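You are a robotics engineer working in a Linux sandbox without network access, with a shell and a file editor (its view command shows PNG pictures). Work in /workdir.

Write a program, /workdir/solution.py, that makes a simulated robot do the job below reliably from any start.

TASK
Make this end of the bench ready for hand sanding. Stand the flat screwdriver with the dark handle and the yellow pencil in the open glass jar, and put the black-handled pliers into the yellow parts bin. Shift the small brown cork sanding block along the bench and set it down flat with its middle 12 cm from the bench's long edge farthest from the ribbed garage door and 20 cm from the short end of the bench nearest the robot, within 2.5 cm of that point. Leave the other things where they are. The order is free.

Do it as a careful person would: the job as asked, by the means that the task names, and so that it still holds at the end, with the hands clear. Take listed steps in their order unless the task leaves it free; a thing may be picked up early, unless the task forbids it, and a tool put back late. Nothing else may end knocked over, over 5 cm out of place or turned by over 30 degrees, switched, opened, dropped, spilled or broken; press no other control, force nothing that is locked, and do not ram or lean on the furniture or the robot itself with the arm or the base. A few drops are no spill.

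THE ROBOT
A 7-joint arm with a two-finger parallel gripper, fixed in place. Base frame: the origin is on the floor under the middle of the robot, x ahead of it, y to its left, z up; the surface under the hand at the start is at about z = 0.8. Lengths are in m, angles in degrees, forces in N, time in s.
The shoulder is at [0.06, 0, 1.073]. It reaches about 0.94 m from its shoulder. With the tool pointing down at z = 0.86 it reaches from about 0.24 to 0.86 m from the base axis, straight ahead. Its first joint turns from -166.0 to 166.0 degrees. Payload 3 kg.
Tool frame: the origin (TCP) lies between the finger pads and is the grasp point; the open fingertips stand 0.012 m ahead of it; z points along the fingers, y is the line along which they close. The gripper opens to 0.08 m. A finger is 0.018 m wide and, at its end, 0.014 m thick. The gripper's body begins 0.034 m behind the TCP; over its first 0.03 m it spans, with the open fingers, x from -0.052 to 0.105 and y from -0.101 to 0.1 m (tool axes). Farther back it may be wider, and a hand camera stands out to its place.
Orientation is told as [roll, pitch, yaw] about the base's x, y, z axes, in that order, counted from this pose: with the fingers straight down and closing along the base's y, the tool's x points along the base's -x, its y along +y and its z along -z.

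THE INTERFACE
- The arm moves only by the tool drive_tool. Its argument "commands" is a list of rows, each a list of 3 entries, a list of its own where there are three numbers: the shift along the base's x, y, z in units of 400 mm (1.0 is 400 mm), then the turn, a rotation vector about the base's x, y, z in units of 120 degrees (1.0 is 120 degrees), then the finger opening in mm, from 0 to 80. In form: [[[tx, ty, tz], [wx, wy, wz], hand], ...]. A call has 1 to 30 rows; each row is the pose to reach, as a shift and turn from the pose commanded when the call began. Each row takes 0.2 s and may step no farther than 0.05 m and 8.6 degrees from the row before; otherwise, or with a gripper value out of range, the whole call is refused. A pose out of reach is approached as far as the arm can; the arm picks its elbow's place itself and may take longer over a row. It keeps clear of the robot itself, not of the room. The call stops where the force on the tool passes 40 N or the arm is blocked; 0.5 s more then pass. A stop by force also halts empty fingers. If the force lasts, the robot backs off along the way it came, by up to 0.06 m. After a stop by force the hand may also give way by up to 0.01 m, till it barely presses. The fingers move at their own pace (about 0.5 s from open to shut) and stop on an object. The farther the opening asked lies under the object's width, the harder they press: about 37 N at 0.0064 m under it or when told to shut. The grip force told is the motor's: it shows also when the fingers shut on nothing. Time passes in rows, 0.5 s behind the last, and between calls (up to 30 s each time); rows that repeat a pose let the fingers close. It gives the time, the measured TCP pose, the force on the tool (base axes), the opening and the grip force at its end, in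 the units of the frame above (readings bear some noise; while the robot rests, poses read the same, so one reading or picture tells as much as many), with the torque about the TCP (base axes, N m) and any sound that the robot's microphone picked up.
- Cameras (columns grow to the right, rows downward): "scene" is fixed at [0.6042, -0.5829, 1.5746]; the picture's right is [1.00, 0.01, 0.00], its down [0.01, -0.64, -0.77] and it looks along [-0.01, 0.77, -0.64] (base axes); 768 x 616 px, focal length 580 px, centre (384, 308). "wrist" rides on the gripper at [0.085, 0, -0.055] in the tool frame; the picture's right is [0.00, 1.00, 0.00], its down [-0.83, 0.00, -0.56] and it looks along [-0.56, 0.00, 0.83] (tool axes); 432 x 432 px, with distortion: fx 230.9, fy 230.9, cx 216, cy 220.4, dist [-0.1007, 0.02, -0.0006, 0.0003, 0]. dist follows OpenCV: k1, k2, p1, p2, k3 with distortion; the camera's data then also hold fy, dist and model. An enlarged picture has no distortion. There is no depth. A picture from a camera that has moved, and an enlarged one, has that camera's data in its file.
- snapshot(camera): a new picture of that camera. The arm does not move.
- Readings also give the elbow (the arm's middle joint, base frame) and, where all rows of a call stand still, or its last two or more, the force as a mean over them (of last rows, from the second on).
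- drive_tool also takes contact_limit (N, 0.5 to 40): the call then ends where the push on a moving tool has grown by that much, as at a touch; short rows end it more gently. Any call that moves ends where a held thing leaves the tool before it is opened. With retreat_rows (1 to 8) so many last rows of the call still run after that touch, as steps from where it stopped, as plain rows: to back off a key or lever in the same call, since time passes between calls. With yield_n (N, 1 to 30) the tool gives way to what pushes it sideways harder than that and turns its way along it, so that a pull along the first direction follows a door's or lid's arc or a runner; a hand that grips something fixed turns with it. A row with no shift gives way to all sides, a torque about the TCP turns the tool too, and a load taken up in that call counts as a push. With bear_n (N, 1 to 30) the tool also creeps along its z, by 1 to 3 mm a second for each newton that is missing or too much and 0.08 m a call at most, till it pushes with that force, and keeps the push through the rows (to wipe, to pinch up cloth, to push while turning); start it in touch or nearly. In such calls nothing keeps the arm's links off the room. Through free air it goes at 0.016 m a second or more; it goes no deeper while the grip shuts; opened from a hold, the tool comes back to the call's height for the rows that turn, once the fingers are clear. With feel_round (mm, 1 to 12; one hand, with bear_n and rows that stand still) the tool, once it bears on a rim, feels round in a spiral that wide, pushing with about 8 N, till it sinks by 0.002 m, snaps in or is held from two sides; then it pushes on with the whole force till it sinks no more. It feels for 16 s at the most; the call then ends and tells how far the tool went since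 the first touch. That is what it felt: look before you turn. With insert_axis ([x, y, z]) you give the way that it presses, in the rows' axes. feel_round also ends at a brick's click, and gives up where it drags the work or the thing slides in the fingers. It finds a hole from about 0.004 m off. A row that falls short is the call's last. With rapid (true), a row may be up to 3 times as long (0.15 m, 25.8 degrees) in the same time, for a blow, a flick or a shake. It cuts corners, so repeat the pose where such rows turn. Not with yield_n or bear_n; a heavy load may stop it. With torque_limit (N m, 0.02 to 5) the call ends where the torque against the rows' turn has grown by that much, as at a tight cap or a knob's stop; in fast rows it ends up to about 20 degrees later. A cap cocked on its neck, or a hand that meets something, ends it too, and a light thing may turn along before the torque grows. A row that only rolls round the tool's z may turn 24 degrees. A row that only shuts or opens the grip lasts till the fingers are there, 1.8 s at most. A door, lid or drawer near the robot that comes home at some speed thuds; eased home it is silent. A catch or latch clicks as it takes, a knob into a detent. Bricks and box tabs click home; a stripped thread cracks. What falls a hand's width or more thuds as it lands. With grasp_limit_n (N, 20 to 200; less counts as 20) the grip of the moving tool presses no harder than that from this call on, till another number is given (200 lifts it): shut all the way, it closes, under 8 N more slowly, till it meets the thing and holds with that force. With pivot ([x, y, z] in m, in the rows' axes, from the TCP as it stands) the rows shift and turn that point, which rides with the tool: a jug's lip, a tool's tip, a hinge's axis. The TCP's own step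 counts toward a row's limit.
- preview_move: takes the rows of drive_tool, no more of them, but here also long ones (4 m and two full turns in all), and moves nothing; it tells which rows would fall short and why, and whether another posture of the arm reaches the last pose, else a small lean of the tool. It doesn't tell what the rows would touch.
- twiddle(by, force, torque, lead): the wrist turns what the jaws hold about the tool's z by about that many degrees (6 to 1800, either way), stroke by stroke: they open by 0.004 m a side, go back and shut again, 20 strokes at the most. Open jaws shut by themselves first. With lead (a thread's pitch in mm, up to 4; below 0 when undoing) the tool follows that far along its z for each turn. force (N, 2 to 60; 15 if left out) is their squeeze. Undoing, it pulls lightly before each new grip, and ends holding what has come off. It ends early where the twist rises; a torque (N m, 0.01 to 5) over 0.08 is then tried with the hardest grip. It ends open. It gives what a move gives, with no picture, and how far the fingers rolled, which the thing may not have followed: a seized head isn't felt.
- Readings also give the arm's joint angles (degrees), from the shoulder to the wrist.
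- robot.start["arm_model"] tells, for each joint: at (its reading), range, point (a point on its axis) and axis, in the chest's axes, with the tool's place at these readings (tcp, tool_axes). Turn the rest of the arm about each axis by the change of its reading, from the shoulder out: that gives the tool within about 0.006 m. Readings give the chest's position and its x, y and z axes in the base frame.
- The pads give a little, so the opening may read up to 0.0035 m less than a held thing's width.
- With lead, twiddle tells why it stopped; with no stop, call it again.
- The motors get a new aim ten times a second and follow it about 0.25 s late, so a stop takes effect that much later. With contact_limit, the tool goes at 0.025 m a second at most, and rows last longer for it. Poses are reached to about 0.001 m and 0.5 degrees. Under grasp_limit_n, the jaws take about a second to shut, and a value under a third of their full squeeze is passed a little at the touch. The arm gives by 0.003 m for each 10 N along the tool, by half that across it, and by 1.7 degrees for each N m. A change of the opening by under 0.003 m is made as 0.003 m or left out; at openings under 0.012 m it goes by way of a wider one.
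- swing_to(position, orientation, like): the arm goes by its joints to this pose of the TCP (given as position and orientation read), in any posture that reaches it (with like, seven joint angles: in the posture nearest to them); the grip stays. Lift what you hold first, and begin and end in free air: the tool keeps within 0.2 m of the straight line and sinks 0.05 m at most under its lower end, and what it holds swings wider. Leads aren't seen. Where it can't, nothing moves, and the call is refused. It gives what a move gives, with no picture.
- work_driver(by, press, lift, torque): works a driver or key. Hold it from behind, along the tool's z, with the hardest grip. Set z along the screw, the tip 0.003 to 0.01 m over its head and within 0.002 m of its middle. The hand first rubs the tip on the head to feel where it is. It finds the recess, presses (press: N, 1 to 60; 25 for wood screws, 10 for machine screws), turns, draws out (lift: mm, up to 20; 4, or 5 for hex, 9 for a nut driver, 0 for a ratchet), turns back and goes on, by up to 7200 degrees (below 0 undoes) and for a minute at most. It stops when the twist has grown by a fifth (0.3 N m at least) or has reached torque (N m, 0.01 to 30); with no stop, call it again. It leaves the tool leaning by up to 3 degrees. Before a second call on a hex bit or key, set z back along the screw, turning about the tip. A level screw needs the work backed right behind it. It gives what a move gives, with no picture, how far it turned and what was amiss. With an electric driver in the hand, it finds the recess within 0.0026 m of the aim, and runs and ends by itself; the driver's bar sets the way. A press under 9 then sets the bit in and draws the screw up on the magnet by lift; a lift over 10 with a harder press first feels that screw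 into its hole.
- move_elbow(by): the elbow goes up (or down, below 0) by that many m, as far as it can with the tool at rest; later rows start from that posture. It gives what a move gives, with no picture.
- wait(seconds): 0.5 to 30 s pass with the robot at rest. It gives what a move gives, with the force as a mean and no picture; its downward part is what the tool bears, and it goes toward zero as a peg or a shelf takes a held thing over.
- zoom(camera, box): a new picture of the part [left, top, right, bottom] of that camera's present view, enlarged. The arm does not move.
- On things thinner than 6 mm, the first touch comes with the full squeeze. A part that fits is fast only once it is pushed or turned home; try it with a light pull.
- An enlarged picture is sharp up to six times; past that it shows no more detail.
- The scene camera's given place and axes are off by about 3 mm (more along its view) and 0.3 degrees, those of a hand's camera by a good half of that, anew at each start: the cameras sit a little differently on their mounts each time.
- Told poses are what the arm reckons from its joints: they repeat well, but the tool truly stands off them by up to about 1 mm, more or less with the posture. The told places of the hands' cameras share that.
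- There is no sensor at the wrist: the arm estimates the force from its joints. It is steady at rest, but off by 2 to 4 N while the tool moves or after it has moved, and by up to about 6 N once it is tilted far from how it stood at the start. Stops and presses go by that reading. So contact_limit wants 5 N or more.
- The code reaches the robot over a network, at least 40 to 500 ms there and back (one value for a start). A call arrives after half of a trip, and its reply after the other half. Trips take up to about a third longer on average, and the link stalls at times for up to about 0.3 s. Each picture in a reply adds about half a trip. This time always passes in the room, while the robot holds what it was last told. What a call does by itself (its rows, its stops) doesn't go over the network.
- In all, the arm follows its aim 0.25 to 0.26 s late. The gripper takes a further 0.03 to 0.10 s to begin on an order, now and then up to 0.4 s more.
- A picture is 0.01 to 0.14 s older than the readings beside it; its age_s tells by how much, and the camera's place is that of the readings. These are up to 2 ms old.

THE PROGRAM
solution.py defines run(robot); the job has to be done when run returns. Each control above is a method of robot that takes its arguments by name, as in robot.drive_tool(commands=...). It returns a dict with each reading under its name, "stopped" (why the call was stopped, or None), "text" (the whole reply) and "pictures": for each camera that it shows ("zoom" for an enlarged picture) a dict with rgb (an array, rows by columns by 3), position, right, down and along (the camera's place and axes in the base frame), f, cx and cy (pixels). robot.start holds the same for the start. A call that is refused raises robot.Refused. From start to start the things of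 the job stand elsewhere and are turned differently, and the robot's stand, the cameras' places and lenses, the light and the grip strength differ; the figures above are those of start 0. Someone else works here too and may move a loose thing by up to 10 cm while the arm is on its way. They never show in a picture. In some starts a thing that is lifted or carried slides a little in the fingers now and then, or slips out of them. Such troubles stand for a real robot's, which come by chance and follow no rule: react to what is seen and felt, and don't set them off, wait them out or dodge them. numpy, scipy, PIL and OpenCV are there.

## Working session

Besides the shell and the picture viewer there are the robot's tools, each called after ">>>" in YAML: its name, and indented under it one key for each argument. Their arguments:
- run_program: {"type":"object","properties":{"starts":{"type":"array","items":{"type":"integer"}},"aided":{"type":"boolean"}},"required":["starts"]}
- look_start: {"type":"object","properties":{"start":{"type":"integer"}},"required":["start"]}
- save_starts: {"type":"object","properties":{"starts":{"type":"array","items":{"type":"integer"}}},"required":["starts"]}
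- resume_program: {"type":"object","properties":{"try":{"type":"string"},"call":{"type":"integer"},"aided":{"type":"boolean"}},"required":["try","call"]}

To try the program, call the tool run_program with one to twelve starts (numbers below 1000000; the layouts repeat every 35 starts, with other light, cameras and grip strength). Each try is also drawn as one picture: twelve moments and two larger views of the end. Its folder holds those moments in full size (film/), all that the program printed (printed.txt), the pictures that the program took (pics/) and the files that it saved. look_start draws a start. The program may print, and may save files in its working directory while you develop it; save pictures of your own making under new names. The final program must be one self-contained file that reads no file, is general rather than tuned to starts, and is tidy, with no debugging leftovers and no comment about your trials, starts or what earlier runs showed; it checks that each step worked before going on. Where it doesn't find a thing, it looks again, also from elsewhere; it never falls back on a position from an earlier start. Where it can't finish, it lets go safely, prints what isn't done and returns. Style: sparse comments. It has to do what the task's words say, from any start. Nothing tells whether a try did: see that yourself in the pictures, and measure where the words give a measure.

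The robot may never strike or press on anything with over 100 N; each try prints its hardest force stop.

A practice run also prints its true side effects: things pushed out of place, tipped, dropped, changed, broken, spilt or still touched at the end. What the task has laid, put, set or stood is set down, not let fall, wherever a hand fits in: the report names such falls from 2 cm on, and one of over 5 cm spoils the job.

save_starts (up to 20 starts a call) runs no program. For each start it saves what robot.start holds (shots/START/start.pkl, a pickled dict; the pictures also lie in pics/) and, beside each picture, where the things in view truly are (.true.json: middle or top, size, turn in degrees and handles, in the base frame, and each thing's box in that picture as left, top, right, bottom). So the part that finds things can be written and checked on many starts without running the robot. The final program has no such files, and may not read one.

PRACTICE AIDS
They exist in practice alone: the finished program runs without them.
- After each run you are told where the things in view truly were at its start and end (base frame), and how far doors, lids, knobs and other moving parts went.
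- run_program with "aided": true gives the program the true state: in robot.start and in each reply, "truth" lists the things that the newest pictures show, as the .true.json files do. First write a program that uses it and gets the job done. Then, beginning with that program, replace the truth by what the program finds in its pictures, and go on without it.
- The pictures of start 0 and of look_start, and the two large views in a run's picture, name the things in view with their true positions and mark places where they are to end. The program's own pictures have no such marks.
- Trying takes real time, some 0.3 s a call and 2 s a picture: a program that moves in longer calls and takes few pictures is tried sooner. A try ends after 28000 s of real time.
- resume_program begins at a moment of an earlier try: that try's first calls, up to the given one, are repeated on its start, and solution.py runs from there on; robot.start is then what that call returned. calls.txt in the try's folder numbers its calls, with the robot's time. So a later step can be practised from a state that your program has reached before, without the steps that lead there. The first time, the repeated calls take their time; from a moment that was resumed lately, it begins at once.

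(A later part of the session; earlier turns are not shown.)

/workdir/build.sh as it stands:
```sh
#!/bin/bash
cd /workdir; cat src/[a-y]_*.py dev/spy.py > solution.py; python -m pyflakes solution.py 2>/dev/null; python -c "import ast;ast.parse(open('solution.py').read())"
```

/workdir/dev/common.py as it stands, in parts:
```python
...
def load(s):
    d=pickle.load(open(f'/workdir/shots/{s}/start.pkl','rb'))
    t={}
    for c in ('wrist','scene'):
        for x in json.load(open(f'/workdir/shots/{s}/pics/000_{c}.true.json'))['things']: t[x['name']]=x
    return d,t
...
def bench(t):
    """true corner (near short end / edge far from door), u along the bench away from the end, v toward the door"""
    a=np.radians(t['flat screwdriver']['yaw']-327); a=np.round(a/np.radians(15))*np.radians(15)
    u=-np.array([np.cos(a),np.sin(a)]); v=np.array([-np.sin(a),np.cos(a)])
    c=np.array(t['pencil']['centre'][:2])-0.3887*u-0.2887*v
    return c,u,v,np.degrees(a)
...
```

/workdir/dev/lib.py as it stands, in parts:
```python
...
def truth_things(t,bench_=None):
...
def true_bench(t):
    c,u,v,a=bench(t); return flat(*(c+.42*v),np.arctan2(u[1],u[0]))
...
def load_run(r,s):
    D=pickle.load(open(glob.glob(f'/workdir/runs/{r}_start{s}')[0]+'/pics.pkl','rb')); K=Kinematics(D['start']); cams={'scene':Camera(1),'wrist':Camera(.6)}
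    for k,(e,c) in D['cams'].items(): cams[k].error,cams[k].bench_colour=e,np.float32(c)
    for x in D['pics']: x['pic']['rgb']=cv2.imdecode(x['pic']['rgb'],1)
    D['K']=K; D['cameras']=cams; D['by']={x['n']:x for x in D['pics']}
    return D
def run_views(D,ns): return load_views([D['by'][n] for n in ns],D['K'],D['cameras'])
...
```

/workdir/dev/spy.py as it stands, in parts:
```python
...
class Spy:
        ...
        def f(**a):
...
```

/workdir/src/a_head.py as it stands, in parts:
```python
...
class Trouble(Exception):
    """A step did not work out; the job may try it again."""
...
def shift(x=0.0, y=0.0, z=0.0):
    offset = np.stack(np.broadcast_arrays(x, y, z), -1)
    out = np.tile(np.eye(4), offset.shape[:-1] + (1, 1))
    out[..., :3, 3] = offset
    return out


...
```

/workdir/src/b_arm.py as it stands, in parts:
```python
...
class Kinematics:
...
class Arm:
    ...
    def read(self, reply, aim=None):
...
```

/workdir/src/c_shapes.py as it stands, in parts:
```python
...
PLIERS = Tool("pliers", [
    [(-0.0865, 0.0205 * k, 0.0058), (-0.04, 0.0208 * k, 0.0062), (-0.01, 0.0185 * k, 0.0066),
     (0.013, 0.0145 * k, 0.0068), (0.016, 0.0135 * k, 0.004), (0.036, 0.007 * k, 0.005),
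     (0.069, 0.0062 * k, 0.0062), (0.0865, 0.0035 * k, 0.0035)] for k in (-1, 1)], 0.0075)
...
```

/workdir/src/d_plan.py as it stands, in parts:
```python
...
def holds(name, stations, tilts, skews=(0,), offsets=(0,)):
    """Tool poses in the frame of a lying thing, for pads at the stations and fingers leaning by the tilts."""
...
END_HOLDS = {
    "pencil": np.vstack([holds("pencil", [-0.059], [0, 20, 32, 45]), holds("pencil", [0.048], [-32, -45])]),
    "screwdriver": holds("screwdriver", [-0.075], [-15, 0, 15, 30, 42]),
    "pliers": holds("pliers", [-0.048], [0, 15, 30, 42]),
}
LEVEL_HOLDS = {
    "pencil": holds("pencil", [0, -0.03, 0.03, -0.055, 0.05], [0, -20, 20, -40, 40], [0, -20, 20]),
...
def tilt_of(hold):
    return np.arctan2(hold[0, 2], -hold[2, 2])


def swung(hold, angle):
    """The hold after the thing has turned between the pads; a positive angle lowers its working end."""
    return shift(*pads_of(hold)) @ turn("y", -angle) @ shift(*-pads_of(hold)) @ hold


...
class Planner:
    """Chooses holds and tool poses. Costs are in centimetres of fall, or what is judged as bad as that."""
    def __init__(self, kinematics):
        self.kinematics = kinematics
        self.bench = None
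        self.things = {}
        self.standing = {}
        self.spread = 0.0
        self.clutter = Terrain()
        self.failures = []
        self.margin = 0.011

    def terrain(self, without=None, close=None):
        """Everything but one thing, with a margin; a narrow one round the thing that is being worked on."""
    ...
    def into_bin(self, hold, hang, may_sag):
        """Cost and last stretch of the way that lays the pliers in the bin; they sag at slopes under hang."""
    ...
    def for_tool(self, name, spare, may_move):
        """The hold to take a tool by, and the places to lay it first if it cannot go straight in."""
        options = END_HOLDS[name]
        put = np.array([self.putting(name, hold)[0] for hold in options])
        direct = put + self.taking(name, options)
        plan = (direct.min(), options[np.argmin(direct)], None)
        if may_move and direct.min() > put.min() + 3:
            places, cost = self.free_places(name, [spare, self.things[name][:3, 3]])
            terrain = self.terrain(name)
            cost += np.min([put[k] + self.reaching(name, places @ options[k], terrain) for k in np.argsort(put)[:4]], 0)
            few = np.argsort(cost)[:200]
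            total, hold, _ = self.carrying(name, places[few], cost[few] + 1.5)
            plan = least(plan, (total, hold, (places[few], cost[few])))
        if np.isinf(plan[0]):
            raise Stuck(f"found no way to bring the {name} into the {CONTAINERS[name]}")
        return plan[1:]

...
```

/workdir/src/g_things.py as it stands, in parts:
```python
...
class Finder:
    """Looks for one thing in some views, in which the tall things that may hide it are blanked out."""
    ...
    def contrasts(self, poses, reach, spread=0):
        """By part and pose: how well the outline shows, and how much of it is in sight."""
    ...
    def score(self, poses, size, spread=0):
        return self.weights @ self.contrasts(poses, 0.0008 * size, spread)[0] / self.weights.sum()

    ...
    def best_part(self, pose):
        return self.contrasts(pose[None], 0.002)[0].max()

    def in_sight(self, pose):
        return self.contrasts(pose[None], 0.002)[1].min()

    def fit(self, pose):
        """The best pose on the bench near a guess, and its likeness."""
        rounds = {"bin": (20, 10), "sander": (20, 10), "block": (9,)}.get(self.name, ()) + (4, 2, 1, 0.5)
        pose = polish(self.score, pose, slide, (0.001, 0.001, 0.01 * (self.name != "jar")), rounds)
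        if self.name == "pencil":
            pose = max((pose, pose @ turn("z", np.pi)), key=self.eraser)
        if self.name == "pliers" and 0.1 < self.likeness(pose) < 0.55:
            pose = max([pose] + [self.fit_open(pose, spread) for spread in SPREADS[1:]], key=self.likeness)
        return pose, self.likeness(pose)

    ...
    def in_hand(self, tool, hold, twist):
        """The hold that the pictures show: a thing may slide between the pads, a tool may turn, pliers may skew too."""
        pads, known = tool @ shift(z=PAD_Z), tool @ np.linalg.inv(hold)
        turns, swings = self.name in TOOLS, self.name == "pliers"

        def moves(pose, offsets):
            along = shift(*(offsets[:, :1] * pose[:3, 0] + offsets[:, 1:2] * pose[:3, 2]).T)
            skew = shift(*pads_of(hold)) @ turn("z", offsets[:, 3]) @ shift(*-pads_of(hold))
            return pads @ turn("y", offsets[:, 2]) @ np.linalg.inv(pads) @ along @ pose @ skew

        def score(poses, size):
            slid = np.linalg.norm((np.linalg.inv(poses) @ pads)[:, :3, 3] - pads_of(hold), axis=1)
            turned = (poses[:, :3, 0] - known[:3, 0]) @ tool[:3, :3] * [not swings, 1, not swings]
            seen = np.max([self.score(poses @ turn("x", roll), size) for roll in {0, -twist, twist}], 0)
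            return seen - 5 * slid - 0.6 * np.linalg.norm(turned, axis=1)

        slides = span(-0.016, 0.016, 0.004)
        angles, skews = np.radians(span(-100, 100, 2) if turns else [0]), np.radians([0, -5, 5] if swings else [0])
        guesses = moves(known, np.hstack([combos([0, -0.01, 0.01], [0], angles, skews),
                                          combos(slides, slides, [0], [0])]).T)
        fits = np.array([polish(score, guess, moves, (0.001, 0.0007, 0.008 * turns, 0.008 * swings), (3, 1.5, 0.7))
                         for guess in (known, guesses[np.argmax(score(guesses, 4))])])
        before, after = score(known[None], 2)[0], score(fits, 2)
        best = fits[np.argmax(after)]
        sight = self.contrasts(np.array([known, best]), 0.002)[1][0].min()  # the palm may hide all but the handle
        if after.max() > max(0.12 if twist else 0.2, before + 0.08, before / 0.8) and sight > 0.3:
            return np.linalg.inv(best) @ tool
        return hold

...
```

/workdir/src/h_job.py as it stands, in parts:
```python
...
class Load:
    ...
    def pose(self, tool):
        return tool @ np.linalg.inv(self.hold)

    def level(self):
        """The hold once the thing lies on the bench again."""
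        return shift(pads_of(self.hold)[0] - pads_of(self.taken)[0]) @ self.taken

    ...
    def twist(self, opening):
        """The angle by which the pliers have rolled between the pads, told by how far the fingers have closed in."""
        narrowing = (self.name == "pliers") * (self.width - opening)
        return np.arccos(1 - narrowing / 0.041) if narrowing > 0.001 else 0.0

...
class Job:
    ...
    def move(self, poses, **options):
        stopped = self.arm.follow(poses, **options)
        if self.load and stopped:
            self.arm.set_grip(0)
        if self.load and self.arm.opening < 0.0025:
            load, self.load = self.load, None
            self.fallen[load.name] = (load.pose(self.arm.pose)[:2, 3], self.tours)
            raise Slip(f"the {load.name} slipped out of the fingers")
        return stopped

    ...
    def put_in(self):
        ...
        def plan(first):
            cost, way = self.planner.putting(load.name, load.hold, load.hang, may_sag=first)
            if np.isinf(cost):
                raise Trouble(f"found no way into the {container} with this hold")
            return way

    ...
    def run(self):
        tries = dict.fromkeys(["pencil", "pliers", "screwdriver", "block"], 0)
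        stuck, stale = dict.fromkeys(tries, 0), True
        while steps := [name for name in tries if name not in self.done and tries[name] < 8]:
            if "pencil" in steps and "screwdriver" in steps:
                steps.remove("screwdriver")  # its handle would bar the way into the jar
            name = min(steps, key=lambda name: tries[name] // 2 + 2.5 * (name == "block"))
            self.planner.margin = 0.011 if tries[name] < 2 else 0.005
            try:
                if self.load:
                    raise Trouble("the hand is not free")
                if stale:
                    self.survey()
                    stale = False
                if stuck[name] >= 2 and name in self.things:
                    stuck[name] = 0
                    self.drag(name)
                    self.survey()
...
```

```bash
cd /workdir/dev; cat > midhold2.py <<'E'
import sys
from lib import *
part=int(sys.argv[1])
for s in range(part,35,2):
    st,t=load(s)[:2]; K=Kinematics(st); pl=Planner(K); pl.bench=true_bench(t); pl.things.update(truth_things(t,bench(t)))
    for n in('pencil','screwdriver'): pl.things.pop(n,None)
    o=[]
    for x in(-.066,-.056,-.048):
        H=holds('pliers',[x],[0,15,30,42]); r=[pl.into_bin(h,0,False) for h in H]; k=int(np.argmin([a[0] for a in r]))
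        P=r[k][1][-1]@np.linalg.inv(H[k]); L=np.linalg.inv(pl.things['bin'])@P
        nose=(L@shift(PLIERS.reach))[:3,3]; d=L[:2,0]/np.linalg.norm(L[:2,0]); hd=np.abs(nose[:2]-.173*d)+.02*np.abs(d[::-1])
        lean=(hd-[.111,.068]).max()
        o.append(f'{r[k][0]:5.1f} z{100*(P[2,3]-.812):.1f} lean{100*lean:4.1f} k{k} n{sum(np.isfinite(a[0]) for a in r)}')
    print('%2d'%s,'r%.2f'%np.linalg.norm(pl.things['bin'][:2,3]-[.06,0]),' | '.join(o),flush=True)
E
(python midhold2.py 0 > /tmp/m0 & python midhold2.py 1 > /tmp/m1; wait); sort -n /tmp/m0 /tmp/m1
```

```text
 0 r0.89   8.0 z6.1 lean 0.4 k4 n6 |   7.9 z6.2 lean 0.3 k4 n5 |   7.9 z6.2 lean 0.3 k4 n5
 1 r0.91   8.9 z6.8 lean 0.6 k4 n5 |   8.8 z6.8 lean 0.4 k4 n4 |   9.6 z7.4 lean 4.0 k6 n4
 2 r0.82   7.0 z4.7 lean 1.4 k7 n8 |   7.0 z4.8 lean 0.2 k5 n7 |   7.8 z5.5 lean 0.2 k7 n6
 3 r0.86   7.8 z5.4 lean-0.1 k4 n6 |   8.2 z5.4 lean 2.1 k2 n7 |   8.3 z6.2 lean 0.3 k4 n6
 4 r0.75   5.4 z3.5 lean-0.6 k6 n8 |   5.9 z4.1 lean-0.6 k7 n8 |   6.5 z4.8 lean 1.3 k7 n6
 5 r0.80   5.8 z3.5 lean 1.4 k7 n8 |   6.5 z4.8 lean 0.2 k5 n7 |   6.5 z4.8 lean 1.3 k4 n6
 6 r0.88   7.4 z5.4 lean-0.3 k2 n6 |   7.6 z5.4 lean-0.5 k2 n5 |   7.9 z6.2 lean-0.4 k4 n5
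 7 r0.85   6.5 z4.7 lean-0.4 k2 n7 |   7.2 z5.4 lean 1.5 k2 n6 |   7.2 z5.5 lean-0.5 k4 n5
 8 r0.68   5.4 z3.5 lean-0.6 k7 n8 |   5.9 z4.1 lean-0.6 k7 n8 |   6.4 z4.8 lean 1.3 k6 n6
 9 r0.92  10.5 z7.4 lean 1.4 k4 n1 |   9.5 z6.9 lean 0.6 k5 n4 |  10.2 z7.4 lean 2.5 k5 n4
10 r0.88   8.1 z6.1 lean 0.4 k2 n7 |   8.0 z6.2 lean 0.3 k2 n6 |   8.4 z6.2 lean 3.9 k2 n6
11 r0.72   5.4 z3.5 lean-0.6 k6 n8 |   5.9 z4.1 lean-0.6 k6 n8 |   6.4 z4.8 lean 1.3 k7 n6
12 r0.83   6.5 z4.7 lean 1.4 k3 n8 |   6.7 z4.8 lean 0.2 k5 n8 |   7.4 z5.5 lean 0.2 k7 n6
13 r0.86   6.6 z4.7 lean 0.3 k2 n8 |   7.3 z5.5 lean 0.3 k4 n8 |   7.2 z5.5 lean 0.2 k4 n6
14 r0.78   5.7 z3.5 lean-0.6 k6 n8 |   6.3 z4.1 lean-0.6 k7 n8 |   6.5 z4.8 lean 1.3 k5 n6
15 r0.84   6.6 z4.7 lean 1.4 k3 n7 |   6.8 z4.8 lean 0.2 k5 n6 |   7.6 z5.5 lean 0.2 k7 n5
16 r0.89   7.8 z5.4 lean-0.4 k2 n5 |   7.5 z5.4 lean-0.5 k2 n4 |   8.0 z6.2 lean-0.5 k4 n4
17 r0.81   5.6 z3.5 lean 1.4 k6 n8 |   6.5 z4.8 lean 0.2 k4 n8 |   6.4 z4.8 lean 1.3 k5 n6
18 r0.86   6.8 z4.7 lean-0.4 k2 n8 |   7.2 z5.4 lean 1.5 k2 n6 |   7.4 z5.5 lean-0.5 k4 n6
19 r0.78   5.6 z3.5 lean-0.6 k6 n8 |   6.2 z4.1 lean 1.4 k6 n8 |   6.5 z4.8 lean 1.3 k5 n6
20 r0.84   6.5 z4.7 lean 1.4 k3 n8 |   6.7 z4.8 lean 0.2 k4 n7 |   6.7 z4.8 lean 0.2 k4 n6
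21 r0.85   7.7 z5.4 lean 1.5 k5 n6 |   8.0 z5.5 lean 2.2 k7 n6 |   8.4 z6.3 lean 1.5 k7 n6
22 r0.68   5.4 z3.5 lean-0.6 k7 n8 |   5.9 z4.1 lean-0.6 k7 n8 |   6.5 z4.8 lean 1.3 k4 n6
23 r0.79   5.7 z3.5 lean 1.4 k6 n7 |   6.3 z4.1 lean 1.4 k6 n6 |   6.5 z4.8 lean 1.3 k4 n6
24 r0.86   6.6 z4.7 lean 0.3 k2 n8 |   7.4 z5.5 lean 0.3 k4 n6 |   7.2 z5.5 lean 0.2 k4 n5
25 r0.90   8.1 z6.1 lean 0.4 k2 n6 |   8.0 z5.4 lean 0.3 k2 n5 |   8.3 z6.2 lean 2.3 k2 n5
26 r0.86   7.3 z5.4 lean 0.3 k2 n8 |   7.2 z5.4 lean 0.3 k2 n7 |   7.9 z6.2 lean 0.3 k4 n6
27 r0.89   8.2 z5.4 lean-0.4 k2 n5 |   7.8 z5.4 lean-0.5 k2 n5 |   8.1 z6.2 lean-0.4 k4 n5
28 r0.87   8.0 z5.4 lean-0.5 k5 n5 |   8.5 z6.8 lean 0.4 k7 n6 |   8.5 z6.3 lean-0.5 k7 n5
29 r0.74   5.4 z3.5 lean-0.6 k6 n8 |   5.9 z4.1 lean-0.6 k7 n8 |   6.4 z4.8 lean 1.3 k5 n6
30 r0.39   5.4 z3.5 lean-0.6 k6 n8 |   5.9 z4.1 lean-0.6 k7 n8 |   6.5 z4.8 lean 1.3 k5 n6
31 r0.79   5.5 z3.5 lean 1.4 k6 n8 |   6.3 z4.1 lean 1.4 k6 n8 |   6.4 z4.8 lean 1.3 k5 n6
32 r0.84   6.9 z4.7 lean 0.3 k2 n8 |   7.2 z5.4 lean 0.3 k2 n7 |   7.5 z5.5 lean 0.2 k4 n6
33 r0.80   5.6 z3.5 lean 1.4 k7 n8 |   6.4 z4.1 lean 1.4 k7 n7 |   6.4 z4.8 lean 1.3 k5 n6
34 r0.84   6.9 z4.7 lean 0.3 k2 n8 |   7.2 z5.4 lean 0.3 k2 n7 |   7.5 z5.5 lean 0.2 k4 n6
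```

```bash
cd /workdir; cp src/g_things.py /tmp/g_old.py; python - <<'E'
import re
def sub(f,a,b):
    s=open(f).read(); assert s.count(a)==1,(f,a,s.count(a)); open(f,'w').write(s.replace(a,b))
sub('src/d_plan.py','''    "pliers": holds("pliers", [-0.048], [0, 15, 30, 42]),
}
''','''    "pliers": holds("pliers", [-0.06], [0, 15, 30, 42]),
}
FIRM_HOLDS = dict(END_HOLDS, pliers=holds("pliers", [-0.046], [0, 15, 30, 42]))
''')
sub('src/d_plan.py','''        self.margin = 0.011
''','''        self.margin = 0.011
        self.end_holds = END_HOLDS
''')
sub('src/d_plan.py','options = END_HOLDS[name]','options = self.end_holds[name]')
sub('src/h_job.py','''            self.planner.margin = 0.011 if tries[name] < 2 else 0.005
''','''            self.planner.margin = 0.011 if tries[name] < 2 else 0.005
            self.planner.end_holds = FIRM_HOLDS if 0 < tries[name] < 5 else END_HOLDS
''')
sub('src/g_things.py','''    def fit(self, pose):
''','''    def is_absent(self, pose):
        return self.in_sight(pose) > 0.5 and self.best_part(pose) < 0.06

    def fit(self, pose):
''')
sub('src/g_things.py','''        sight = self.contrasts(np.array([known, best]), 0.002)[1][0].min()  # the palm may hide all but the handle
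''','''        sights = self.contrasts(np.array([known, best]), 0.002)[1]
        sight = min(sights[:, 0].max(), sights[0, 1])  # the palm may hide all but the handle
''')
sub('src/h_job.py','''        load = self.load
        before, sag, hang = load.pose(self.arm.pose), load.sag(), load.hang
        load.hold = Finder(load.name, views, {}).in_hand(self.arm.pose, load.hold, load.twist(self.arm.opening))
''','''        load, finder = self.load, Finder(self.load.name, views, {})
        before, sag, hang = load.pose(self.arm.pose), load.sag(), load.hang
        load.hold = finder.in_hand(self.arm.pose, load.hold, load.twist(self.arm.opening))
        if load.name == "pliers" and finder.is_absent(load.pose(self.arm.pose)):
            load.hold = swung(load.level(), np.pi / 2)  # swung right down, they are end on to the camera
''')
sub('src/h_job.py','''            if np.isinf(cost):
                raise Trouble(f"found no way into''','''            if np.isinf(cost) or abs(load.sag()) > np.radians(70):
                raise Trouble(f"found no way into''')
E
cd dev; cat > t_blind2.py <<'E'
from lib import *
import sys,time
G=dict(globals()); exec(open('/tmp/g_old.py').read(),G); Old=G['Finder']
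ds=[d for d in sorted(glob.glob('/workdir/runs/0[2-9]*_start*')) if os.path.exists(d+'/pics.pkl')][int(sys.argv[1])::2]
N=M=ok=0
for d in ds:
    r,s=d.split('/')[-1].split('_start')
    try: D=load_run(r,s)
    except Exception as e: continue
    for x in D['pics']:
        if x['cam']!='wrist' or not x['held'] or x['n']+1 not in D['by']: continue
        name=x['held'][0]
        V=run_views(D,[x['n'],x['n']+1]); tool,hold=x['pose'],x['held'][1]; f=Finder(name,V,{})
        P=tool@np.linalg.inv(hold); am=f.contrasts(P[None],.002)[1][:,0]; N+=1
        t=x['truth'].get({'screwdriver':'flat screwdriver','block':'sanding block'}.get(name,name))
        err=lambda h:1000*np.linalg.norm((tool@np.linalg.inv(h))[:3,3]-t['centre']) if t else -1
        if am[0]<=.3<am.max():
            h=f.in_hand(tool,hold,0.0); M+=1
            if h is not hold: print('CHANGED',name,f"{r}:{s}:{x['n']}",am.round(2),'d%.0f'%np.degrees(tilt_of(h)-tilt_of(hold)),'e%.0f -> %.0f'%(err(hold),err(h)),flush=True)
        if name=='pliers' and tool[2,3]>1 and am[0]>.5 and hold[0,0]>0 and f.score(P[None],2)[0]>.3:
            ang=np.arctan2(hold[0,0],hold[0,2]); fake=swung(hold,ang+np.radians(50))
            h=f.in_hand(tool,fake,0.0); d_=np.degrees(tilt_of(h)-tilt_of(hold)); ho=Old(name,V,{}).in_hand(tool,fake,0.0)
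            print('fake',f"{r}:{s}:{x['n']}",'from %.0f'%np.degrees(ang+np.radians(50)),'new %.0f old %.0f'%(d_,np.degrees(tilt_of(ho)-tilt_of(hold))),flush=True)
print(N,M)
E
(timeout 570 python t_blind2.py 0 >/tmp/b0 & timeout 570 python t_blind2.py 1 >/tmp/b1; wait); grep -hv fake /tmp/b0 /tmp/b1; grep -h fake /tmp/b0 /tmp/b1 | awk '{printf "%s:%s/%s/%s  ",$2,$4,$6,$8}'
```

```text
CHANGED pliers 032:137:100 [0.15 1.2 ] d-9 e10 -> 9
CHANGED pliers 079:257:71 [0.26 2.4 ] d-9 e10 -> 9
330 11
CHANGED pliers 028:125:116 [0.21 1.89] d-4 e-1 -> -1
CHANGED pliers 034:160:95 [0.24 2.4 ] d-4 e8 -> 8
CHANGED pliers 034:160:100 [0.21 2.07] d-7 e10 -> 5
CHANGED pliers 076:242:94 [0.17 2.4 ] d-4 e-1 -> -1
CHANGED pliers 076:242:101 [0.17 2.4 ] d-9 e-1 -> -1
315 14
022:97:87:98/-1/-1  022:97:95:94/1/1  023:110:58:125/15/125  023:110:65:118/4/4  026:113:61:60/4/60  028:116:91:98/-1/98  028:116:96:98/5/5  028:120:88:125/125/125  028:124:87:110/-1/-1  028:124:90:110/8/8  029:116:89:98/-1/98  029:116:94:98/1/1  034:151:109:79/1/1  034:170:78:98/-1/-1  034:170:82:98/-0/-0  069:190:62:140/140/140  069:190:66:140/140/140  069:190:90:125/20/20  069:190:93:125/125/125  075:229:67:110/-2/-2  075:229:70:110/-1/110  076:236:126:110/2/2  076:241:98:110/8/8  076:241:102:110/-149/-149  076:243:64:98/-2/-2  076:243:68:98/2/98  079:247:90:140/140/140  079:247:93:140/140/140  079:247:117:98/2/2  079:247:120:98/7/98  079:247:124:91/1/91  079:249:153:98/6/98  079:249:157:92/4/4  079:251:120:110/-2/110  079:251:124:110/-155/-155  079:253:59:98/1/98  023:104:98:98/0/98  023:104:102:98/3/98  023:109:58:98/-2/98  023:109:61:98/-0/98  023:112:58:120/120/120  023:112:61:120/11/120  028:117:90:125/21/125  028:117:93:125/125/125  028:122:116:98/-2/98  028:122:119:98/-0/-0  029:117:87:125/17/125  029:117:90:125/125/125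  034:145:68:125/125/125  034:145:71:125/125/125  055:179:62:110/-155/-155  055:179:66:112/3/112  069:198:91:110/-2/110  069:198:94:110/6/6  075:231:63:110/-2/-2  075:231:66:110/2/2  079:246:94:140/140/140  079:246:97:140/140/140  079:246:126:67/-0/-0  079:246:167:98/-1/-1  079:246:173:88/1/88  079:246:176:88/0/88  079:246:248:110/-3/110  079:246:251:110/4/4  079:248:99:110/3/110  079:248:102:107/1/1  079:250:67:110/6/110  079:250:70:110/-2/-2  079:252:61:120/120/120  079:254:91:110/1/1  079:254:94:110/3/110  079:256:93:110/4/110  079:256:101:103/-0/103  
```

```bash
cd /workdir; ./build.sh; awk 'length>120' src/*.py | head
```

```text
(no output)
```

>>> run_program:
  starts: [253,246,179,121,113,103,174,153,240,169,134,146]
  aided: true

```text
start 253: the program ran to its end; ended at 511 s after 215 calls; force stops 0; side effects: none; picture: runs/080_start253/film.png
truly, at the start (base frame, m): flat screwdriver middle [0.447, 0.357, 0.813], turned -168.0 degrees; brush jar middle [0.82, 0.24, 0.879], turned 95.0 degrees; pencil middle [0.564, 0.297, 0.804], turned -122.0 degrees; pliers middle [0.282, 0.218, 0.808], turned -145.0 degrees; parts bin middle [0.737, -0.082, 0.862], turned 56.0 degrees; sanding block middle [0.523, 0.518, 0.815], turned -135.0 degrees; sheet sander switch middle [0.402, 0.075, 0.969], slid to 0.0 (shut 0.0, open 0.01); sheet sander middle [0.393, 0.074, 0.883], turned 7.0 degrees; front paper clamp middle [0.51, 0.112, 0.819], turned to -0.0 degrees (shut 0.0, open 70.0); rear paper clamp middle [0.33, 0.09, 0.819], turned to -0.0 degrees (shut 0.0, open 70.0)
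truly, at the end (base frame, m): flat screwdriver middle [0.822, 0.238, 0.904], turned -105.0 degrees; brush jar middle [0.82, 0.24, 0.879], turned 95.0 degrees; pencil middle [0.819, 0.25, 0.873], turned 8.0 degrees; pliers middle [0.727, -0.09, 0.812], turned -61.0 degrees; parts bin middle [0.74, -0.089, 0.862], turned 56.0 degrees; sanding block middle [0.313, 0.283, 0.815], turned 45.0 degrees; sheet sander switch middle [0.402, 0.075, 0.969], slid to 0.0 (shut 0.0, open 0.01); rear paper clamp middle [0.33, 0.09, 0.819], turned to -0.0 degrees (shut 0.0, open 70.0); sheet sander middle [0.393, 0.074, 0.883], turned 7.0 degrees; front paper clamp middle [0.51, 0.112, 0.819], turned to -0.0 degrees (shut 0.0, open 70.0)
truly, parts that move: sheet sander switch slides from 0 (shut) to 10 (open) mm: 0 at the start, 0 to 0 on the way, 0 at the end; front paper clamp turns from 0 (shut) to 70 (open) degrees: -0 at the start, -0 to -0 on the way, -0 at the end; rear paper clamp turns from 0 (shut) to 70 (open) degrees: -0 at the start, -0 to -0 on the way, -0 at the end
pliers: the pliers slipped out of the fingers
pliers: found no way into the bin with this hold

start 246: the program ran to its end; ended at 441 s after 213 calls; force stops 0; side effects: bench pliers was dropped, not set down; pliers was let fall 6 cm into its place; picture: runs/080_start246/film.png
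truly, at the start (base frame, m): flat screwdriver middle [0.431, 0.464, 0.813], turned -33.0 degrees; brush jar middle [0.292, 0.645, 0.879], turned 103.0 degrees; pencil middle [0.391, 0.589, 0.804], turned 13.0 degrees; pliers middle [0.693, 0.365, 0.808], turned 159.0 degrees; parts bin middle [0.382, 0.846, 0.862], turned -83.0 degrees; sanding block middle [0.256, 0.486, 0.815], turned 0.0 degrees; bench top top [-0.44, 0.72, 0.8], turned 0.0 degrees
truly, at the end (base frame, m): flat screwdriver middle [0.309, 0.634, 0.911], turned 145.0 degrees; brush jar middle [0.292, 0.645, 0.879], turned 104.0 degrees; pencil middle [0.285, 0.638, 0.872], turned 137.0 degrees; pliers middle [0.367, 0.85, 0.812], turned -153.0 degrees; parts bin middle [0.367, 0.825, 0.862], turned -81.0 degrees; sanding block middle [0.578, 0.421, 0.815], turned -180.0 degrees; bench top top [-0.44, 0.72, 0.8], turned 0.0 degrees; sheet sander switch middle [0.663, 0.631, 0.969], slid to 0.0 (shut 0.0, open 0.01); rear paper clamp middle [0.703, 0.57, 0.819], turned to -0.0 degrees (shut 0.0, open 70.0); sheet sander middle [0.67, 0.625, 0.883], turned 142.0 degrees; front paper clamp middle [0.56, 0.681, 0.819], turned to -0.0 degrees (shut 0.0, open 70.0)
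truly, parts that move: sheet sander switch slides from 0 (shut) to 10 (open) mm: 0 at the start, 0 to 0 on the way, 0 at the end; rear paper clamp turns from 0 (shut) to 70 (open) degrees: -0 at the start, -0 to -0 on the way, -0 at the end; front paper clamp turns from 0 (shut) to 70 (open) degrees: -0 at the start, -0 to -0 on the way, -0 at the end

start 179: the program ran to its end; ended at 466 s after 206 calls; force stops 0; side effects: none; picture: runs/080_start179/film.png
truly, at the start (base frame, m): flat screwdriver middle [0.164, 0.569, 0.813], turned -123.0 degrees; brush jar middle [0.472, 0.743, 0.879], turned -22.0 degrees; pencil middle [0.289, 0.609, 0.804], turned -77.0 degrees; pliers middle [0.062, 0.285, 0.808], turned -103.0 degrees; parts bin middle [0.68, 0.424, 0.862], turned 174.0 degrees; sanding block middle [0.36, 0.731, 0.815], turned -90.0 degrees; bench top top [0.42, 1.44, 0.8], turned -90.0 degrees
truly, at the end (base frame, m): flat screwdriver middle [0.473, 0.744, 0.903], turned 3.0 degrees; brush jar middle [0.472, 0.743, 0.879], turned -22.0 degrees; pencil middle [0.482, 0.758, 0.876], turned -30.0 degrees; pliers middle [0.688, 0.406, 0.812], turned -67.0 degrees; parts bin middle [0.682, 0.42, 0.862], turned 174.0 degrees; sanding block middle [0.119, 0.419, 0.815], turned 89.0 degrees; bench top top [0.42, 1.44, 0.8], turned -90.0 degrees; sheet sander switch middle [0.331, 0.337, 0.969], slid to 0.0 (shut 0.0, open 0.01); sheet sander middle [0.325, 0.33, 0.883], turned 52.0 degrees; rear paper clamp middle [0.27, 0.297, 0.819], turned to -0.0 degrees (shut 0.0, open 70.0); front paper clamp middle [0.381, 0.44, 0.819], turned to -0.0 degrees (shut 0.0, open 70.0)
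truly, parts that move: sheet sander switch slides from 0 (shut) to 10 (open) mm: 0 at the start, 0 to 0 on the way, 0 at the end; front paper clamp turns from 0 (shut) to 70 (open) degrees: -0 at the start, -0 to -0 on the way, -0 at the end; rear paper clamp turns from 0 (shut) to 70 (open) degrees: -0 at the start, -0 to -0 on the way, -0 at the end
pliers: the pliers slipped out of the fingers

start 121: the program ran to its end; ended at 542 s after 255 calls; force stops 0; side effects: none; picture: runs/080_start121/film.png
truly, at the start (base frame, m): flat screwdriver middle [0.376, -0.208, 0.813], turned -168.0 degrees; brush jar middle [0.718, -0.3, 0.879], turned -115.0 degrees; pencil middle [0.494, -0.269, 0.804], turned -122.0 degrees; pliers middle [0.157, -0.394, 0.808], turned 29.0 degrees; parts bin middle [0.723, -0.597, 0.862], turned 34.0 degrees; sanding block middle [0.488, -0.085, 0.815], turned -135.0 degrees; sheet sander switch middle [0.331, -0.49, 0.969], slid to 0.0 (shut 0.0, open 0.01); sheet sander middle [0.322, -0.492, 0.883], turned 7.0 degrees; rear paper clamp middle [0.259, -0.475, 0.819], turned to -0.0 degrees (shut 0.0, open 70.0); front paper clamp middle [0.439, -0.453, 0.819], turned to -0.0 degrees (shut 0.0, open 70.0)
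truly, at the end (base frame, m): flat screwdriver middle [0.718, -0.301, 0.904], turned -110.0 degrees; brush jar middle [0.718, -0.3, 0.879], turned -115.0 degrees; pencil middle [0.726, -0.301, 0.872], turned -134.0 degrees; pliers middle [0.73, -0.595, 0.812], turned 146.0 degrees; parts bin middle [0.723, -0.597, 0.862], turned 34.0 degrees; sanding block middle [0.24, -0.282, 0.815], turned 45.0 degrees; sheet sander switch middle [0.331, -0.49, 0.969], slid to 0.0 (shut 0.0, open 0.01); rear paper clamp middle [0.259, -0.475, 0.819], turned to -0.0 degrees (shut 0.0, open 70.0); sheet sander middle [0.322, -0.492, 0.883], turned 7.0 degrees; front paper clamp middle [0.439, -0.453, 0.819], turned to -0.0 degrees (shut 0.0, open 70.0)
truly, parts that move: sheet sander switch slides from 0 (shut) to 10 (open) mm: 0 at the start, 0 to 0 on the way, 0 at the end; rear paper clamp turns from 0 (shut) to 70 (open) degrees: -0 at the start, -0 to -0 on the way, -0 at the end; front paper clamp turns from 0 (shut) to 70 (open) degrees: -0 at the start, -0 to -0 on the way, -0 at the end
pliers: the pliers slipped out of the fingers
pliers: the pliers slipped out of the fingers

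start 113: the program ran to its end; ended at 279 s after 140 calls; force stops 0; side effects: none; picture: runs/080_start113/film.png
truly, at the start (base frame, m): flat screwdriver middle [0.447, 0.357, 0.813], turned -168.0 degrees; brush jar middle [0.819, 0.24, 0.879], turned 95.0 degrees; pencil middle [0.564, 0.297, 0.804], turned -122.0 degrees; pliers middle [0.282, 0.218, 0.808], turned -144.0 degrees; parts bin middle [0.737, -0.082, 0.862], turned 56.0 degrees; sanding block middle [0.523, 0.518, 0.815], turned -135.0 degrees; bench top top [1.244, 0.792, 0.8], turned -135.0 degrees; sheet sander switch middle [0.402, 0.075, 0.969], slid to 0.0 (shut 0.0, open 0.01); sheet sander middle [0.393, 0.074, 0.883], turned 7.0 degrees
truly, at the end (base frame, m): flat screwdriver middle [0.824, 0.249, 0.909], turned -113.0 degrees; brush jar middle [0.819, 0.24, 0.879], turned 95.0 degrees; pencil middle [0.829, 0.24, 0.872], turned -115.0 degrees; pliers middle [0.735, -0.089, 0.812], turned -33.0 degrees; parts bin middle [0.743, -0.087, 0.862], turned 56.0 degrees; sanding block middle [0.311, 0.285, 0.815], turned 45.0 degrees; bench top top [1.244, 0.792, 0.8], turned -135.0 degrees; rear paper clamp middle [0.33, 0.09, 0.819], turned to -0.0 degrees (shut 0.0, open 70.0); sheet sander middle [0.393, 0.074, 0.883], turned 7.0 degrees; front paper clamp middle [0.51, 0.112, 0.819], turned to -0.0 degrees (shut 0.0, open 70.0)
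truly, parts that move: sheet sander switch slides from 0 (shut) to 10 (open) mm: 0 at the start, 0 to 0 on the way, 0 at the end; front paper clamp turns from 0 (shut) to 70 (open) degrees: -0 at the start, -0 to -0 on the way, -0 at the end; rear paper clamp turns from 0 (shut) to 70 (open) degrees: -0 at the start, -0 to -0 on the way, -0 at the end

start 103: the program ran to its end; ended at 358 s after 175 calls; force stops 0; side effects: none; picture: runs/080_start103/film.png
truly, at the start (base frame, m): flat screwdriver middle [0.114, 0.619, 0.813], turned -123.0 degrees; brush jar middle [0.459, 0.831, 0.879], turned 51.0 degrees; pencil middle [0.239, 0.659, 0.804], turned -77.0 degrees; pliers middle [0.049, 0.333, 0.808], turned -63.0 degrees; parts bin middle [0.681, 0.508, 0.862], turned -58.0 degrees; sanding block middle [0.115, 0.836, 0.815], turned -90.0 degrees; sheet sander switch middle [0.281, 0.387, 0.969], slid to 0.0 (shut 0.0, open 0.01); sheet sander middle [0.275, 0.38, 0.883], turned 52.0 degrees
truly, at the end (base frame, m): flat screwdriver middle [0.461, 0.831, 0.904], turned 25.0 degrees; brush jar middle [0.459, 0.831, 0.879], turned 51.0 degrees; pencil middle [0.458, 0.833, 0.866], turned 15.0 degrees; parts bin middle [0.679, 0.507, 0.862], turned -58.0 degrees; sanding block middle [0.07, 0.473, 0.815], turned 90.0 degrees; rear paper clamp middle [0.22, 0.347, 0.819], turned to -0.0 degrees (shut 0.0, open 70.0); sheet sander middle [0.275, 0.38, 0.883], turned 52.0 degrees; front paper clamp middle [0.331, 0.49, 0.819], turned to -0.0 degrees (shut 0.0, open 70.0)
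truly, parts that move: sheet sander switch slides from 0 (shut) to 10 (open) mm: 0 at the start, 0 to 0 on the way, 0 at the end; front paper clamp turns from 0 (shut) to 70 (open) degrees: -0 at the start, -0 to -0 on the way, -0 at the end; rear paper clamp turns from 0 (shut) to 70 (open) degrees: -0 at the start, -0 to -0 on the way, -0 at the end
pencil: the pencil slipped out of the fingers

start 174: the program ran to its end; ended at 409 s after 199 calls; force stops 0; side effects: none; picture: runs/080_start174/film.png
truly, at the start (base frame, m): flat screwdriver middle [0.414, 0.019, 0.813], turned -123.0 degrees; brush jar middle [0.665, 0.238, 0.879], turned -180.0 degrees; pencil middle [0.539, 0.059, 0.804], turned -77.0 degrees; pliers middle [0.303, -0.22, 0.808], turned 44.0 degrees; parts bin middle [0.899, -0.041, 0.862], turned 8.0 degrees; sanding block middle [0.569, 0.209, 0.815], turned -90.0 degrees; bench top top [0.67, 0.89, 0.8], turned -90.0 degrees
truly, at the end (base frame, m): flat screwdriver middle [0.666, 0.238, 0.903], turned -33.0 degrees; brush jar middle [0.665, 0.238, 0.879], turned -180.0 degrees; pencil middle [0.658, 0.24, 0.871], turned 150.0 degrees; pliers middle [0.901, -0.043, 0.812], turned 129.0 degrees; parts bin middle [0.891, -0.033, 0.862], turned 9.0 degrees; sanding block middle [0.369, -0.13, 0.815], turned -90.0 degrees; bench top top [0.67, 0.89, 0.8], turned -90.0 degrees; sheet sander switch middle [0.581, -0.213, 0.969], slid to 0.0 (shut 0.0, open 0.01); rear paper clamp middle [0.52, -0.253, 0.819], turned to -0.0 degrees (shut 0.0, open 70.0); sheet sander middle [0.575, -0.22, 0.883], turned 52.0 degrees; front paper clamp middle [0.631, -0.11, 0.819], turned to -0.0 degrees (shut 0.0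, open 70.0)
truly, parts that move: sheet sander switch slides from 0 (shut) to 10 (open) mm: 0 at the start, 0 to 0 on the way, 0 at the end; front paper clamp turns from 0 (shut) to 70 (open) degrees: -0 at the start, -0 to -0 on the way, -0 at the end; rear paper clamp turns from 0 (shut) to 70 (open) degrees: -0 at the start, -0 to -0 on the way, -0 at the end
pliers: the pliers slipped out of the fingers

start 153: the program ran to its end; ended at 389 s after 201 calls; force stops 0; side effects: none; picture: runs/080_start153/film.png
truly, at the start (base frame, m): flat screwdriver middle [0.597, -0.012, 0.813], turned -78.0 degrees; brush jar middle [0.643, 0.33, 0.879], turned -158.0 degrees; pencil middle [0.657, 0.105, 0.804], turned -32.0 degrees; pliers middle [0.696, -0.287, 0.808], turned -31.0 degrees; parts bin middle [0.877, 0.273, 0.862], turned -44.0 degrees; sanding block middle [0.502, 0.202, 0.815], turned -45.0 degrees
truly, at the end (base frame, m): flat screwdriver middle [0.643, 0.329, 0.903], turned -44.0 degrees; brush jar middle [0.643, 0.33, 0.879], turned -158.0 degrees; pencil middle [0.649, 0.338, 0.872], turned -68.0 degrees; pliers middle [0.901, 0.294, 0.837], turned -148.0 degrees; parts bin middle [0.878, 0.274, 0.862], turned -44.0 degrees; sanding block middle [0.673, -0.148, 0.815], turned 136.0 degrees; sheet sander switch middle [0.879, -0.057, 0.969], slid to 0.0 (shut 0.0, open 0.01); rear paper clamp middle [0.864, -0.129, 0.819], turned to -0.0 degrees (shut 0.0, open 70.0); sheet sander middle [0.881, -0.066, 0.883], turned 97.0 degrees; front paper clamp middle [0.842, 0.051, 0.819], turned to -0.0 degrees (shut 0.0, open 70.0)
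truly, parts that move: sheet sander switch slides from 0 (shut) to 10 (open) mm: 0 at the start, 0 to 0 on the way, 0 at the end; rear paper clamp turns from 0 (shut) to 70 (open) degrees: -0 at the start, -0 to -0 on the way, -0 at the end; front paper clamp turns from 0 (shut) to 70 (open) degrees: -0 at the start, -0 to -0 on the way, -0 at the end
screwdriver: the screwdriver slipped out of the fingers

start 240: the program ran to its end; ended at 667 s after 256 calls; force stops 0; side effects: none; picture: runs/080_start240/film.png
truly, at the start (base frame, m): flat screwdriver middle [0.569, 0.236, 0.813], turned 147.0 degrees; brush jar middle [0.743, -0.174, 0.879], turned -123.0 degrees; pencil middle [0.609, 0.111, 0.804], turned -167.0 degrees; pliers middle [0.325, 0.365, 0.808], turned -21.0 degrees; parts bin middle [0.382, -0.219, 0.862], turned -6.0 degrees; sanding block middle [0.592, 0.369, 0.815], turned -180.0 degrees; bench top top [1.44, -0.02, 0.8], turned -180.0 degrees; sheet sander switch middle [0.337, 0.069, 0.969], slid to 0.0 (shut 0.0, open 0.01); sheet sander middle [0.33, 0.075, 0.883], turned -38.0 degrees; rear paper clamp middle [0.297, 0.13, 0.819], turned to -0.0 degrees (shut 0.0, open 70.0)
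truly, at the end (base frame, m): flat screwdriver middle [0.743, -0.173, 0.903], turned 117.0 degrees; brush jar middle [0.743, -0.174, 0.879], turned -123.0 degrees; pencil middle [0.748, -0.168, 0.87], turned 53.0 degrees; pliers middle [0.375, -0.205, 0.812], turned -83.0 degrees; parts bin middle [0.382, -0.22, 0.862], turned -6.0 degrees; sanding block middle [0.422, 0.281, 0.815], turned 180.0 degrees; rear paper clamp middle [0.297, 0.13, 0.819], turned to -0.0 degrees (shut 0.0, open 70.0); sheet sander middle [0.33, 0.075, 0.883], turned -38.0 degrees; front paper clamp middle [0.44, 0.019, 0.819], turned to -0.0 degrees (shut 0.0, open 70.0)
truly, parts that move: sheet sander switch slides from 0 (shut) to 10 (open) mm: 0 at the start, 0 to 0 on the way, 0 at the end; rear paper clamp turns from 0 (shut) to 70 (open) degrees: -0 at the start, -0 to -0 on the way, -0 at the end; front paper clamp turns from 0 (shut) to 70 (open) degrees: -0 at the start, -0 to -0 on the way, -0 at the end
pencil: the pencil slipped out of the fingers
pencil: the pencil slipped out of the fingers
pliers: the pliers slipped out of the fingers
pliers: the pliers slipped out of the fingers

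start 169: the program ran to its end; ended at 433 s after 202 calls; force stops 0; side effects: none; picture: runs/080_start169/film.png
truly, at the start (base frame, m): flat screwdriver middle [0.518, 0.428, 0.813], turned -168.0 degrees; brush jar middle [0.769, 0.451, 0.879], turned -101.0 degrees; pencil middle [0.635, 0.368, 0.804], turned -122.0 degrees; pliers middle [0.216, 0.327, 0.808], turned 42.0 degrees; parts bin middle [0.8, 0.036, 0.862], turned -59.0 degrees; sanding block middle [0.58, 0.639, 0.815], turned -135.0 degrees; sheet sander switch middle [0.473, 0.146, 0.969], slid to 0.0 (shut 0.0, open 0.01); sheet sander middle [0.464, 0.145, 0.883], turned 7.0 degrees; rear paper clamp middle [0.401, 0.161, 0.819], turned to -0.0 degrees (shut 0.0, open 70.0); front paper clamp middle [0.58, 0.183, 0.819], turned to -0.0 degrees (shut 0.0, open 70.0)
truly, at the end (base frame, m): flat screwdriver middle [0.767, 0.431, 0.911], turned 92.0 degrees; brush jar middle [0.769, 0.451, 0.879], turned -101.0 degrees; pencil middle [0.783, 0.458, 0.875], turned -11.0 degrees; parts bin middle [0.799, 0.035, 0.862], turned -59.0 degrees; sanding block middle [0.381, 0.353, 0.815], turned 45.0 degrees; rear paper clamp middle [0.401, 0.161, 0.819], turned to -0.0 degrees (shut 0.0, open 70.0); sheet sander middle [0.464, 0.145, 0.883], turned 7.0 degrees; front paper clamp middle [0.58, 0.183, 0.819], turned to -0.0 degrees (shut 0.0, open 70.0)
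truly, parts that move: sheet sander switch slides from 0 (shut) to 10 (open) mm: 0 at the start, 0 to 0 on the way, 0 at the end; rear paper clamp turns from 0 (shut) to 70 (open) degrees: -0 at the start, -0 to -0 on the way, -0 at the end; front paper clamp turns from 0 (shut) to 70 (open) degrees: -0 at the start, -0 to -0 on the way, -0 at the end

start 134: the program ran to its end; ended at 492 s after 206 calls; force stops 0; side effects: none; picture: runs/080_start134/film.png
truly, at the start (base frame, m): flat screwdriver middle [0.518, 0.428, 0.813], turned -168.0 degrees; brush jar middle [0.769, 0.45, 0.879], turned -101.0 degrees; pencil middle [0.635, 0.368, 0.804], turned -122.0 degrees; pliers middle [0.217, 0.327, 0.808], turned 42.0 degrees; parts bin middle [0.8, 0.035, 0.862], turned -59.0 degrees; sanding block middle [0.581, 0.639, 0.815], turned -135.0 degrees; bench top top [1.315, 0.863, 0.8], turned -135.0 degrees; sheet sander switch middle [0.473, 0.146, 0.969], slid to 0.0 (shut 0.0, open 0.01); sheet sander middle [0.464, 0.145, 0.883], turned 7.0 degrees; rear paper clamp middle [0.401, 0.161, 0.819], turned to -0.0 degrees (shut 0.0, open 70.0)
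truly, at the end (base frame, m): flat screwdriver middle [0.769, 0.449, 0.904], turned -84.0 degrees; brush jar middle [0.769, 0.45, 0.879], turned -101.0 degrees; pencil middle [0.788, 0.457, 0.876], turned -50.0 degrees; pliers middle [0.798, 0.041, 0.812], turned -144.0 degrees; parts bin middle [0.799, 0.035, 0.862], turned -59.0 degrees; sanding block middle [0.382, 0.353, 0.815], turned 45.0 degrees; sheet sander switch middle [0.473, 0.146, 0.969], slid to 0.0 (shut 0.0, open 0.01); rear paper clamp middle [0.401, 0.161, 0.819], turned to -0.0 degrees (shut 0.0, open 70.0); sheet sander middle [0.464, 0.145, 0.883], turned 7.0 degrees; front paper clamp middle [0.58, 0.183, 0.819], turned to -0.0 degrees (shut 0.0, open 70.0)
truly, parts that move: sheet sander switch slides from 0 (shut) to 10 (open) mm: 0 at the start, 0 to 0 on the way, 0 at the end; rear paper clamp turns from 0 (shut) to 70 (open) degrees: -0 at the start, -0 to -0 on the way, -0 at the end; front paper clamp turns from 0 (shut) to 70 (open) degrees: -0 at the start, -0 to -0 on the way, -0 at the end

start 146: the program ran to its end; ended at 861 s after 370 calls; force stops 0; side effects: none; picture: runs/080_start146/film.png
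truly, at the start (base frame, m): flat screwdriver middle [0.164, 0.669, 0.813], turned -123.0 degrees; brush jar middle [0.434, 0.836, 0.879], turned -20.0 degrees; pencil middle [0.289, 0.709, 0.804], turned -77.0 degrees; pliers middle [0.154, 0.428, 0.808], turned 83.0 degrees; parts bin middle [0.674, 0.634, 0.862], turned -56.0 degrees; sanding block middle [0.026, 0.685, 0.815], turned -90.0 degrees; bench top top [0.42, 1.54, 0.8], turned -90.0 degrees
truly, at the end (base frame, m): flat screwdriver middle [0.439, 0.854, 0.911], turned -105.0 degrees; brush jar middle [0.434, 0.836, 0.879], turned -20.0 degrees; pencil middle [0.437, 0.822, 0.875], turned -10.0 degrees; pliers middle [0.693, 0.632, 0.812], turned -149.0 degrees; parts bin middle [0.674, 0.634, 0.862], turned -56.0 degrees; sanding block middle [0.121, 0.517, 0.815], turned -90.0 degrees; bench top top [0.42, 1.54, 0.8], turned -90.0 degrees; sheet sander switch middle [0.331, 0.437, 0.969], slid to 0.0 (shut 0.0, open 0.01); rear paper clamp middle [0.27, 0.397, 0.819], turned to -0.0 degrees (shut 0.0, open 70.0); sheet sander middle [0.325, 0.43, 0.883], turned 52.0 degrees; front paper clamp middle [0.381, 0.54, 0.819], turned to -0.0 degrees (shut 0.0, open 70.0)
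truly, parts that move: sheet sander switch slides from 0 (shut) to 10 (open) mm: 0 at the start, 0 to 0 on the way, 0 at the end; front paper clamp turns from 0 (shut) to 70 (open) degrees: -0 at the start, -0 to -0 on the way, -0 at the end; rear paper clamp turns from 0 (shut) to 70 (open) degrees: -0 at the start, -0 to -0 on the way, -0 at the end
pliers: the pliers slipped out of the fingers
pliers: found no way to bring the pliers into the bin
pliers: found no way to bring the pliers into the bin
screwdriver: the screwdriver slipped out of the fingers
```

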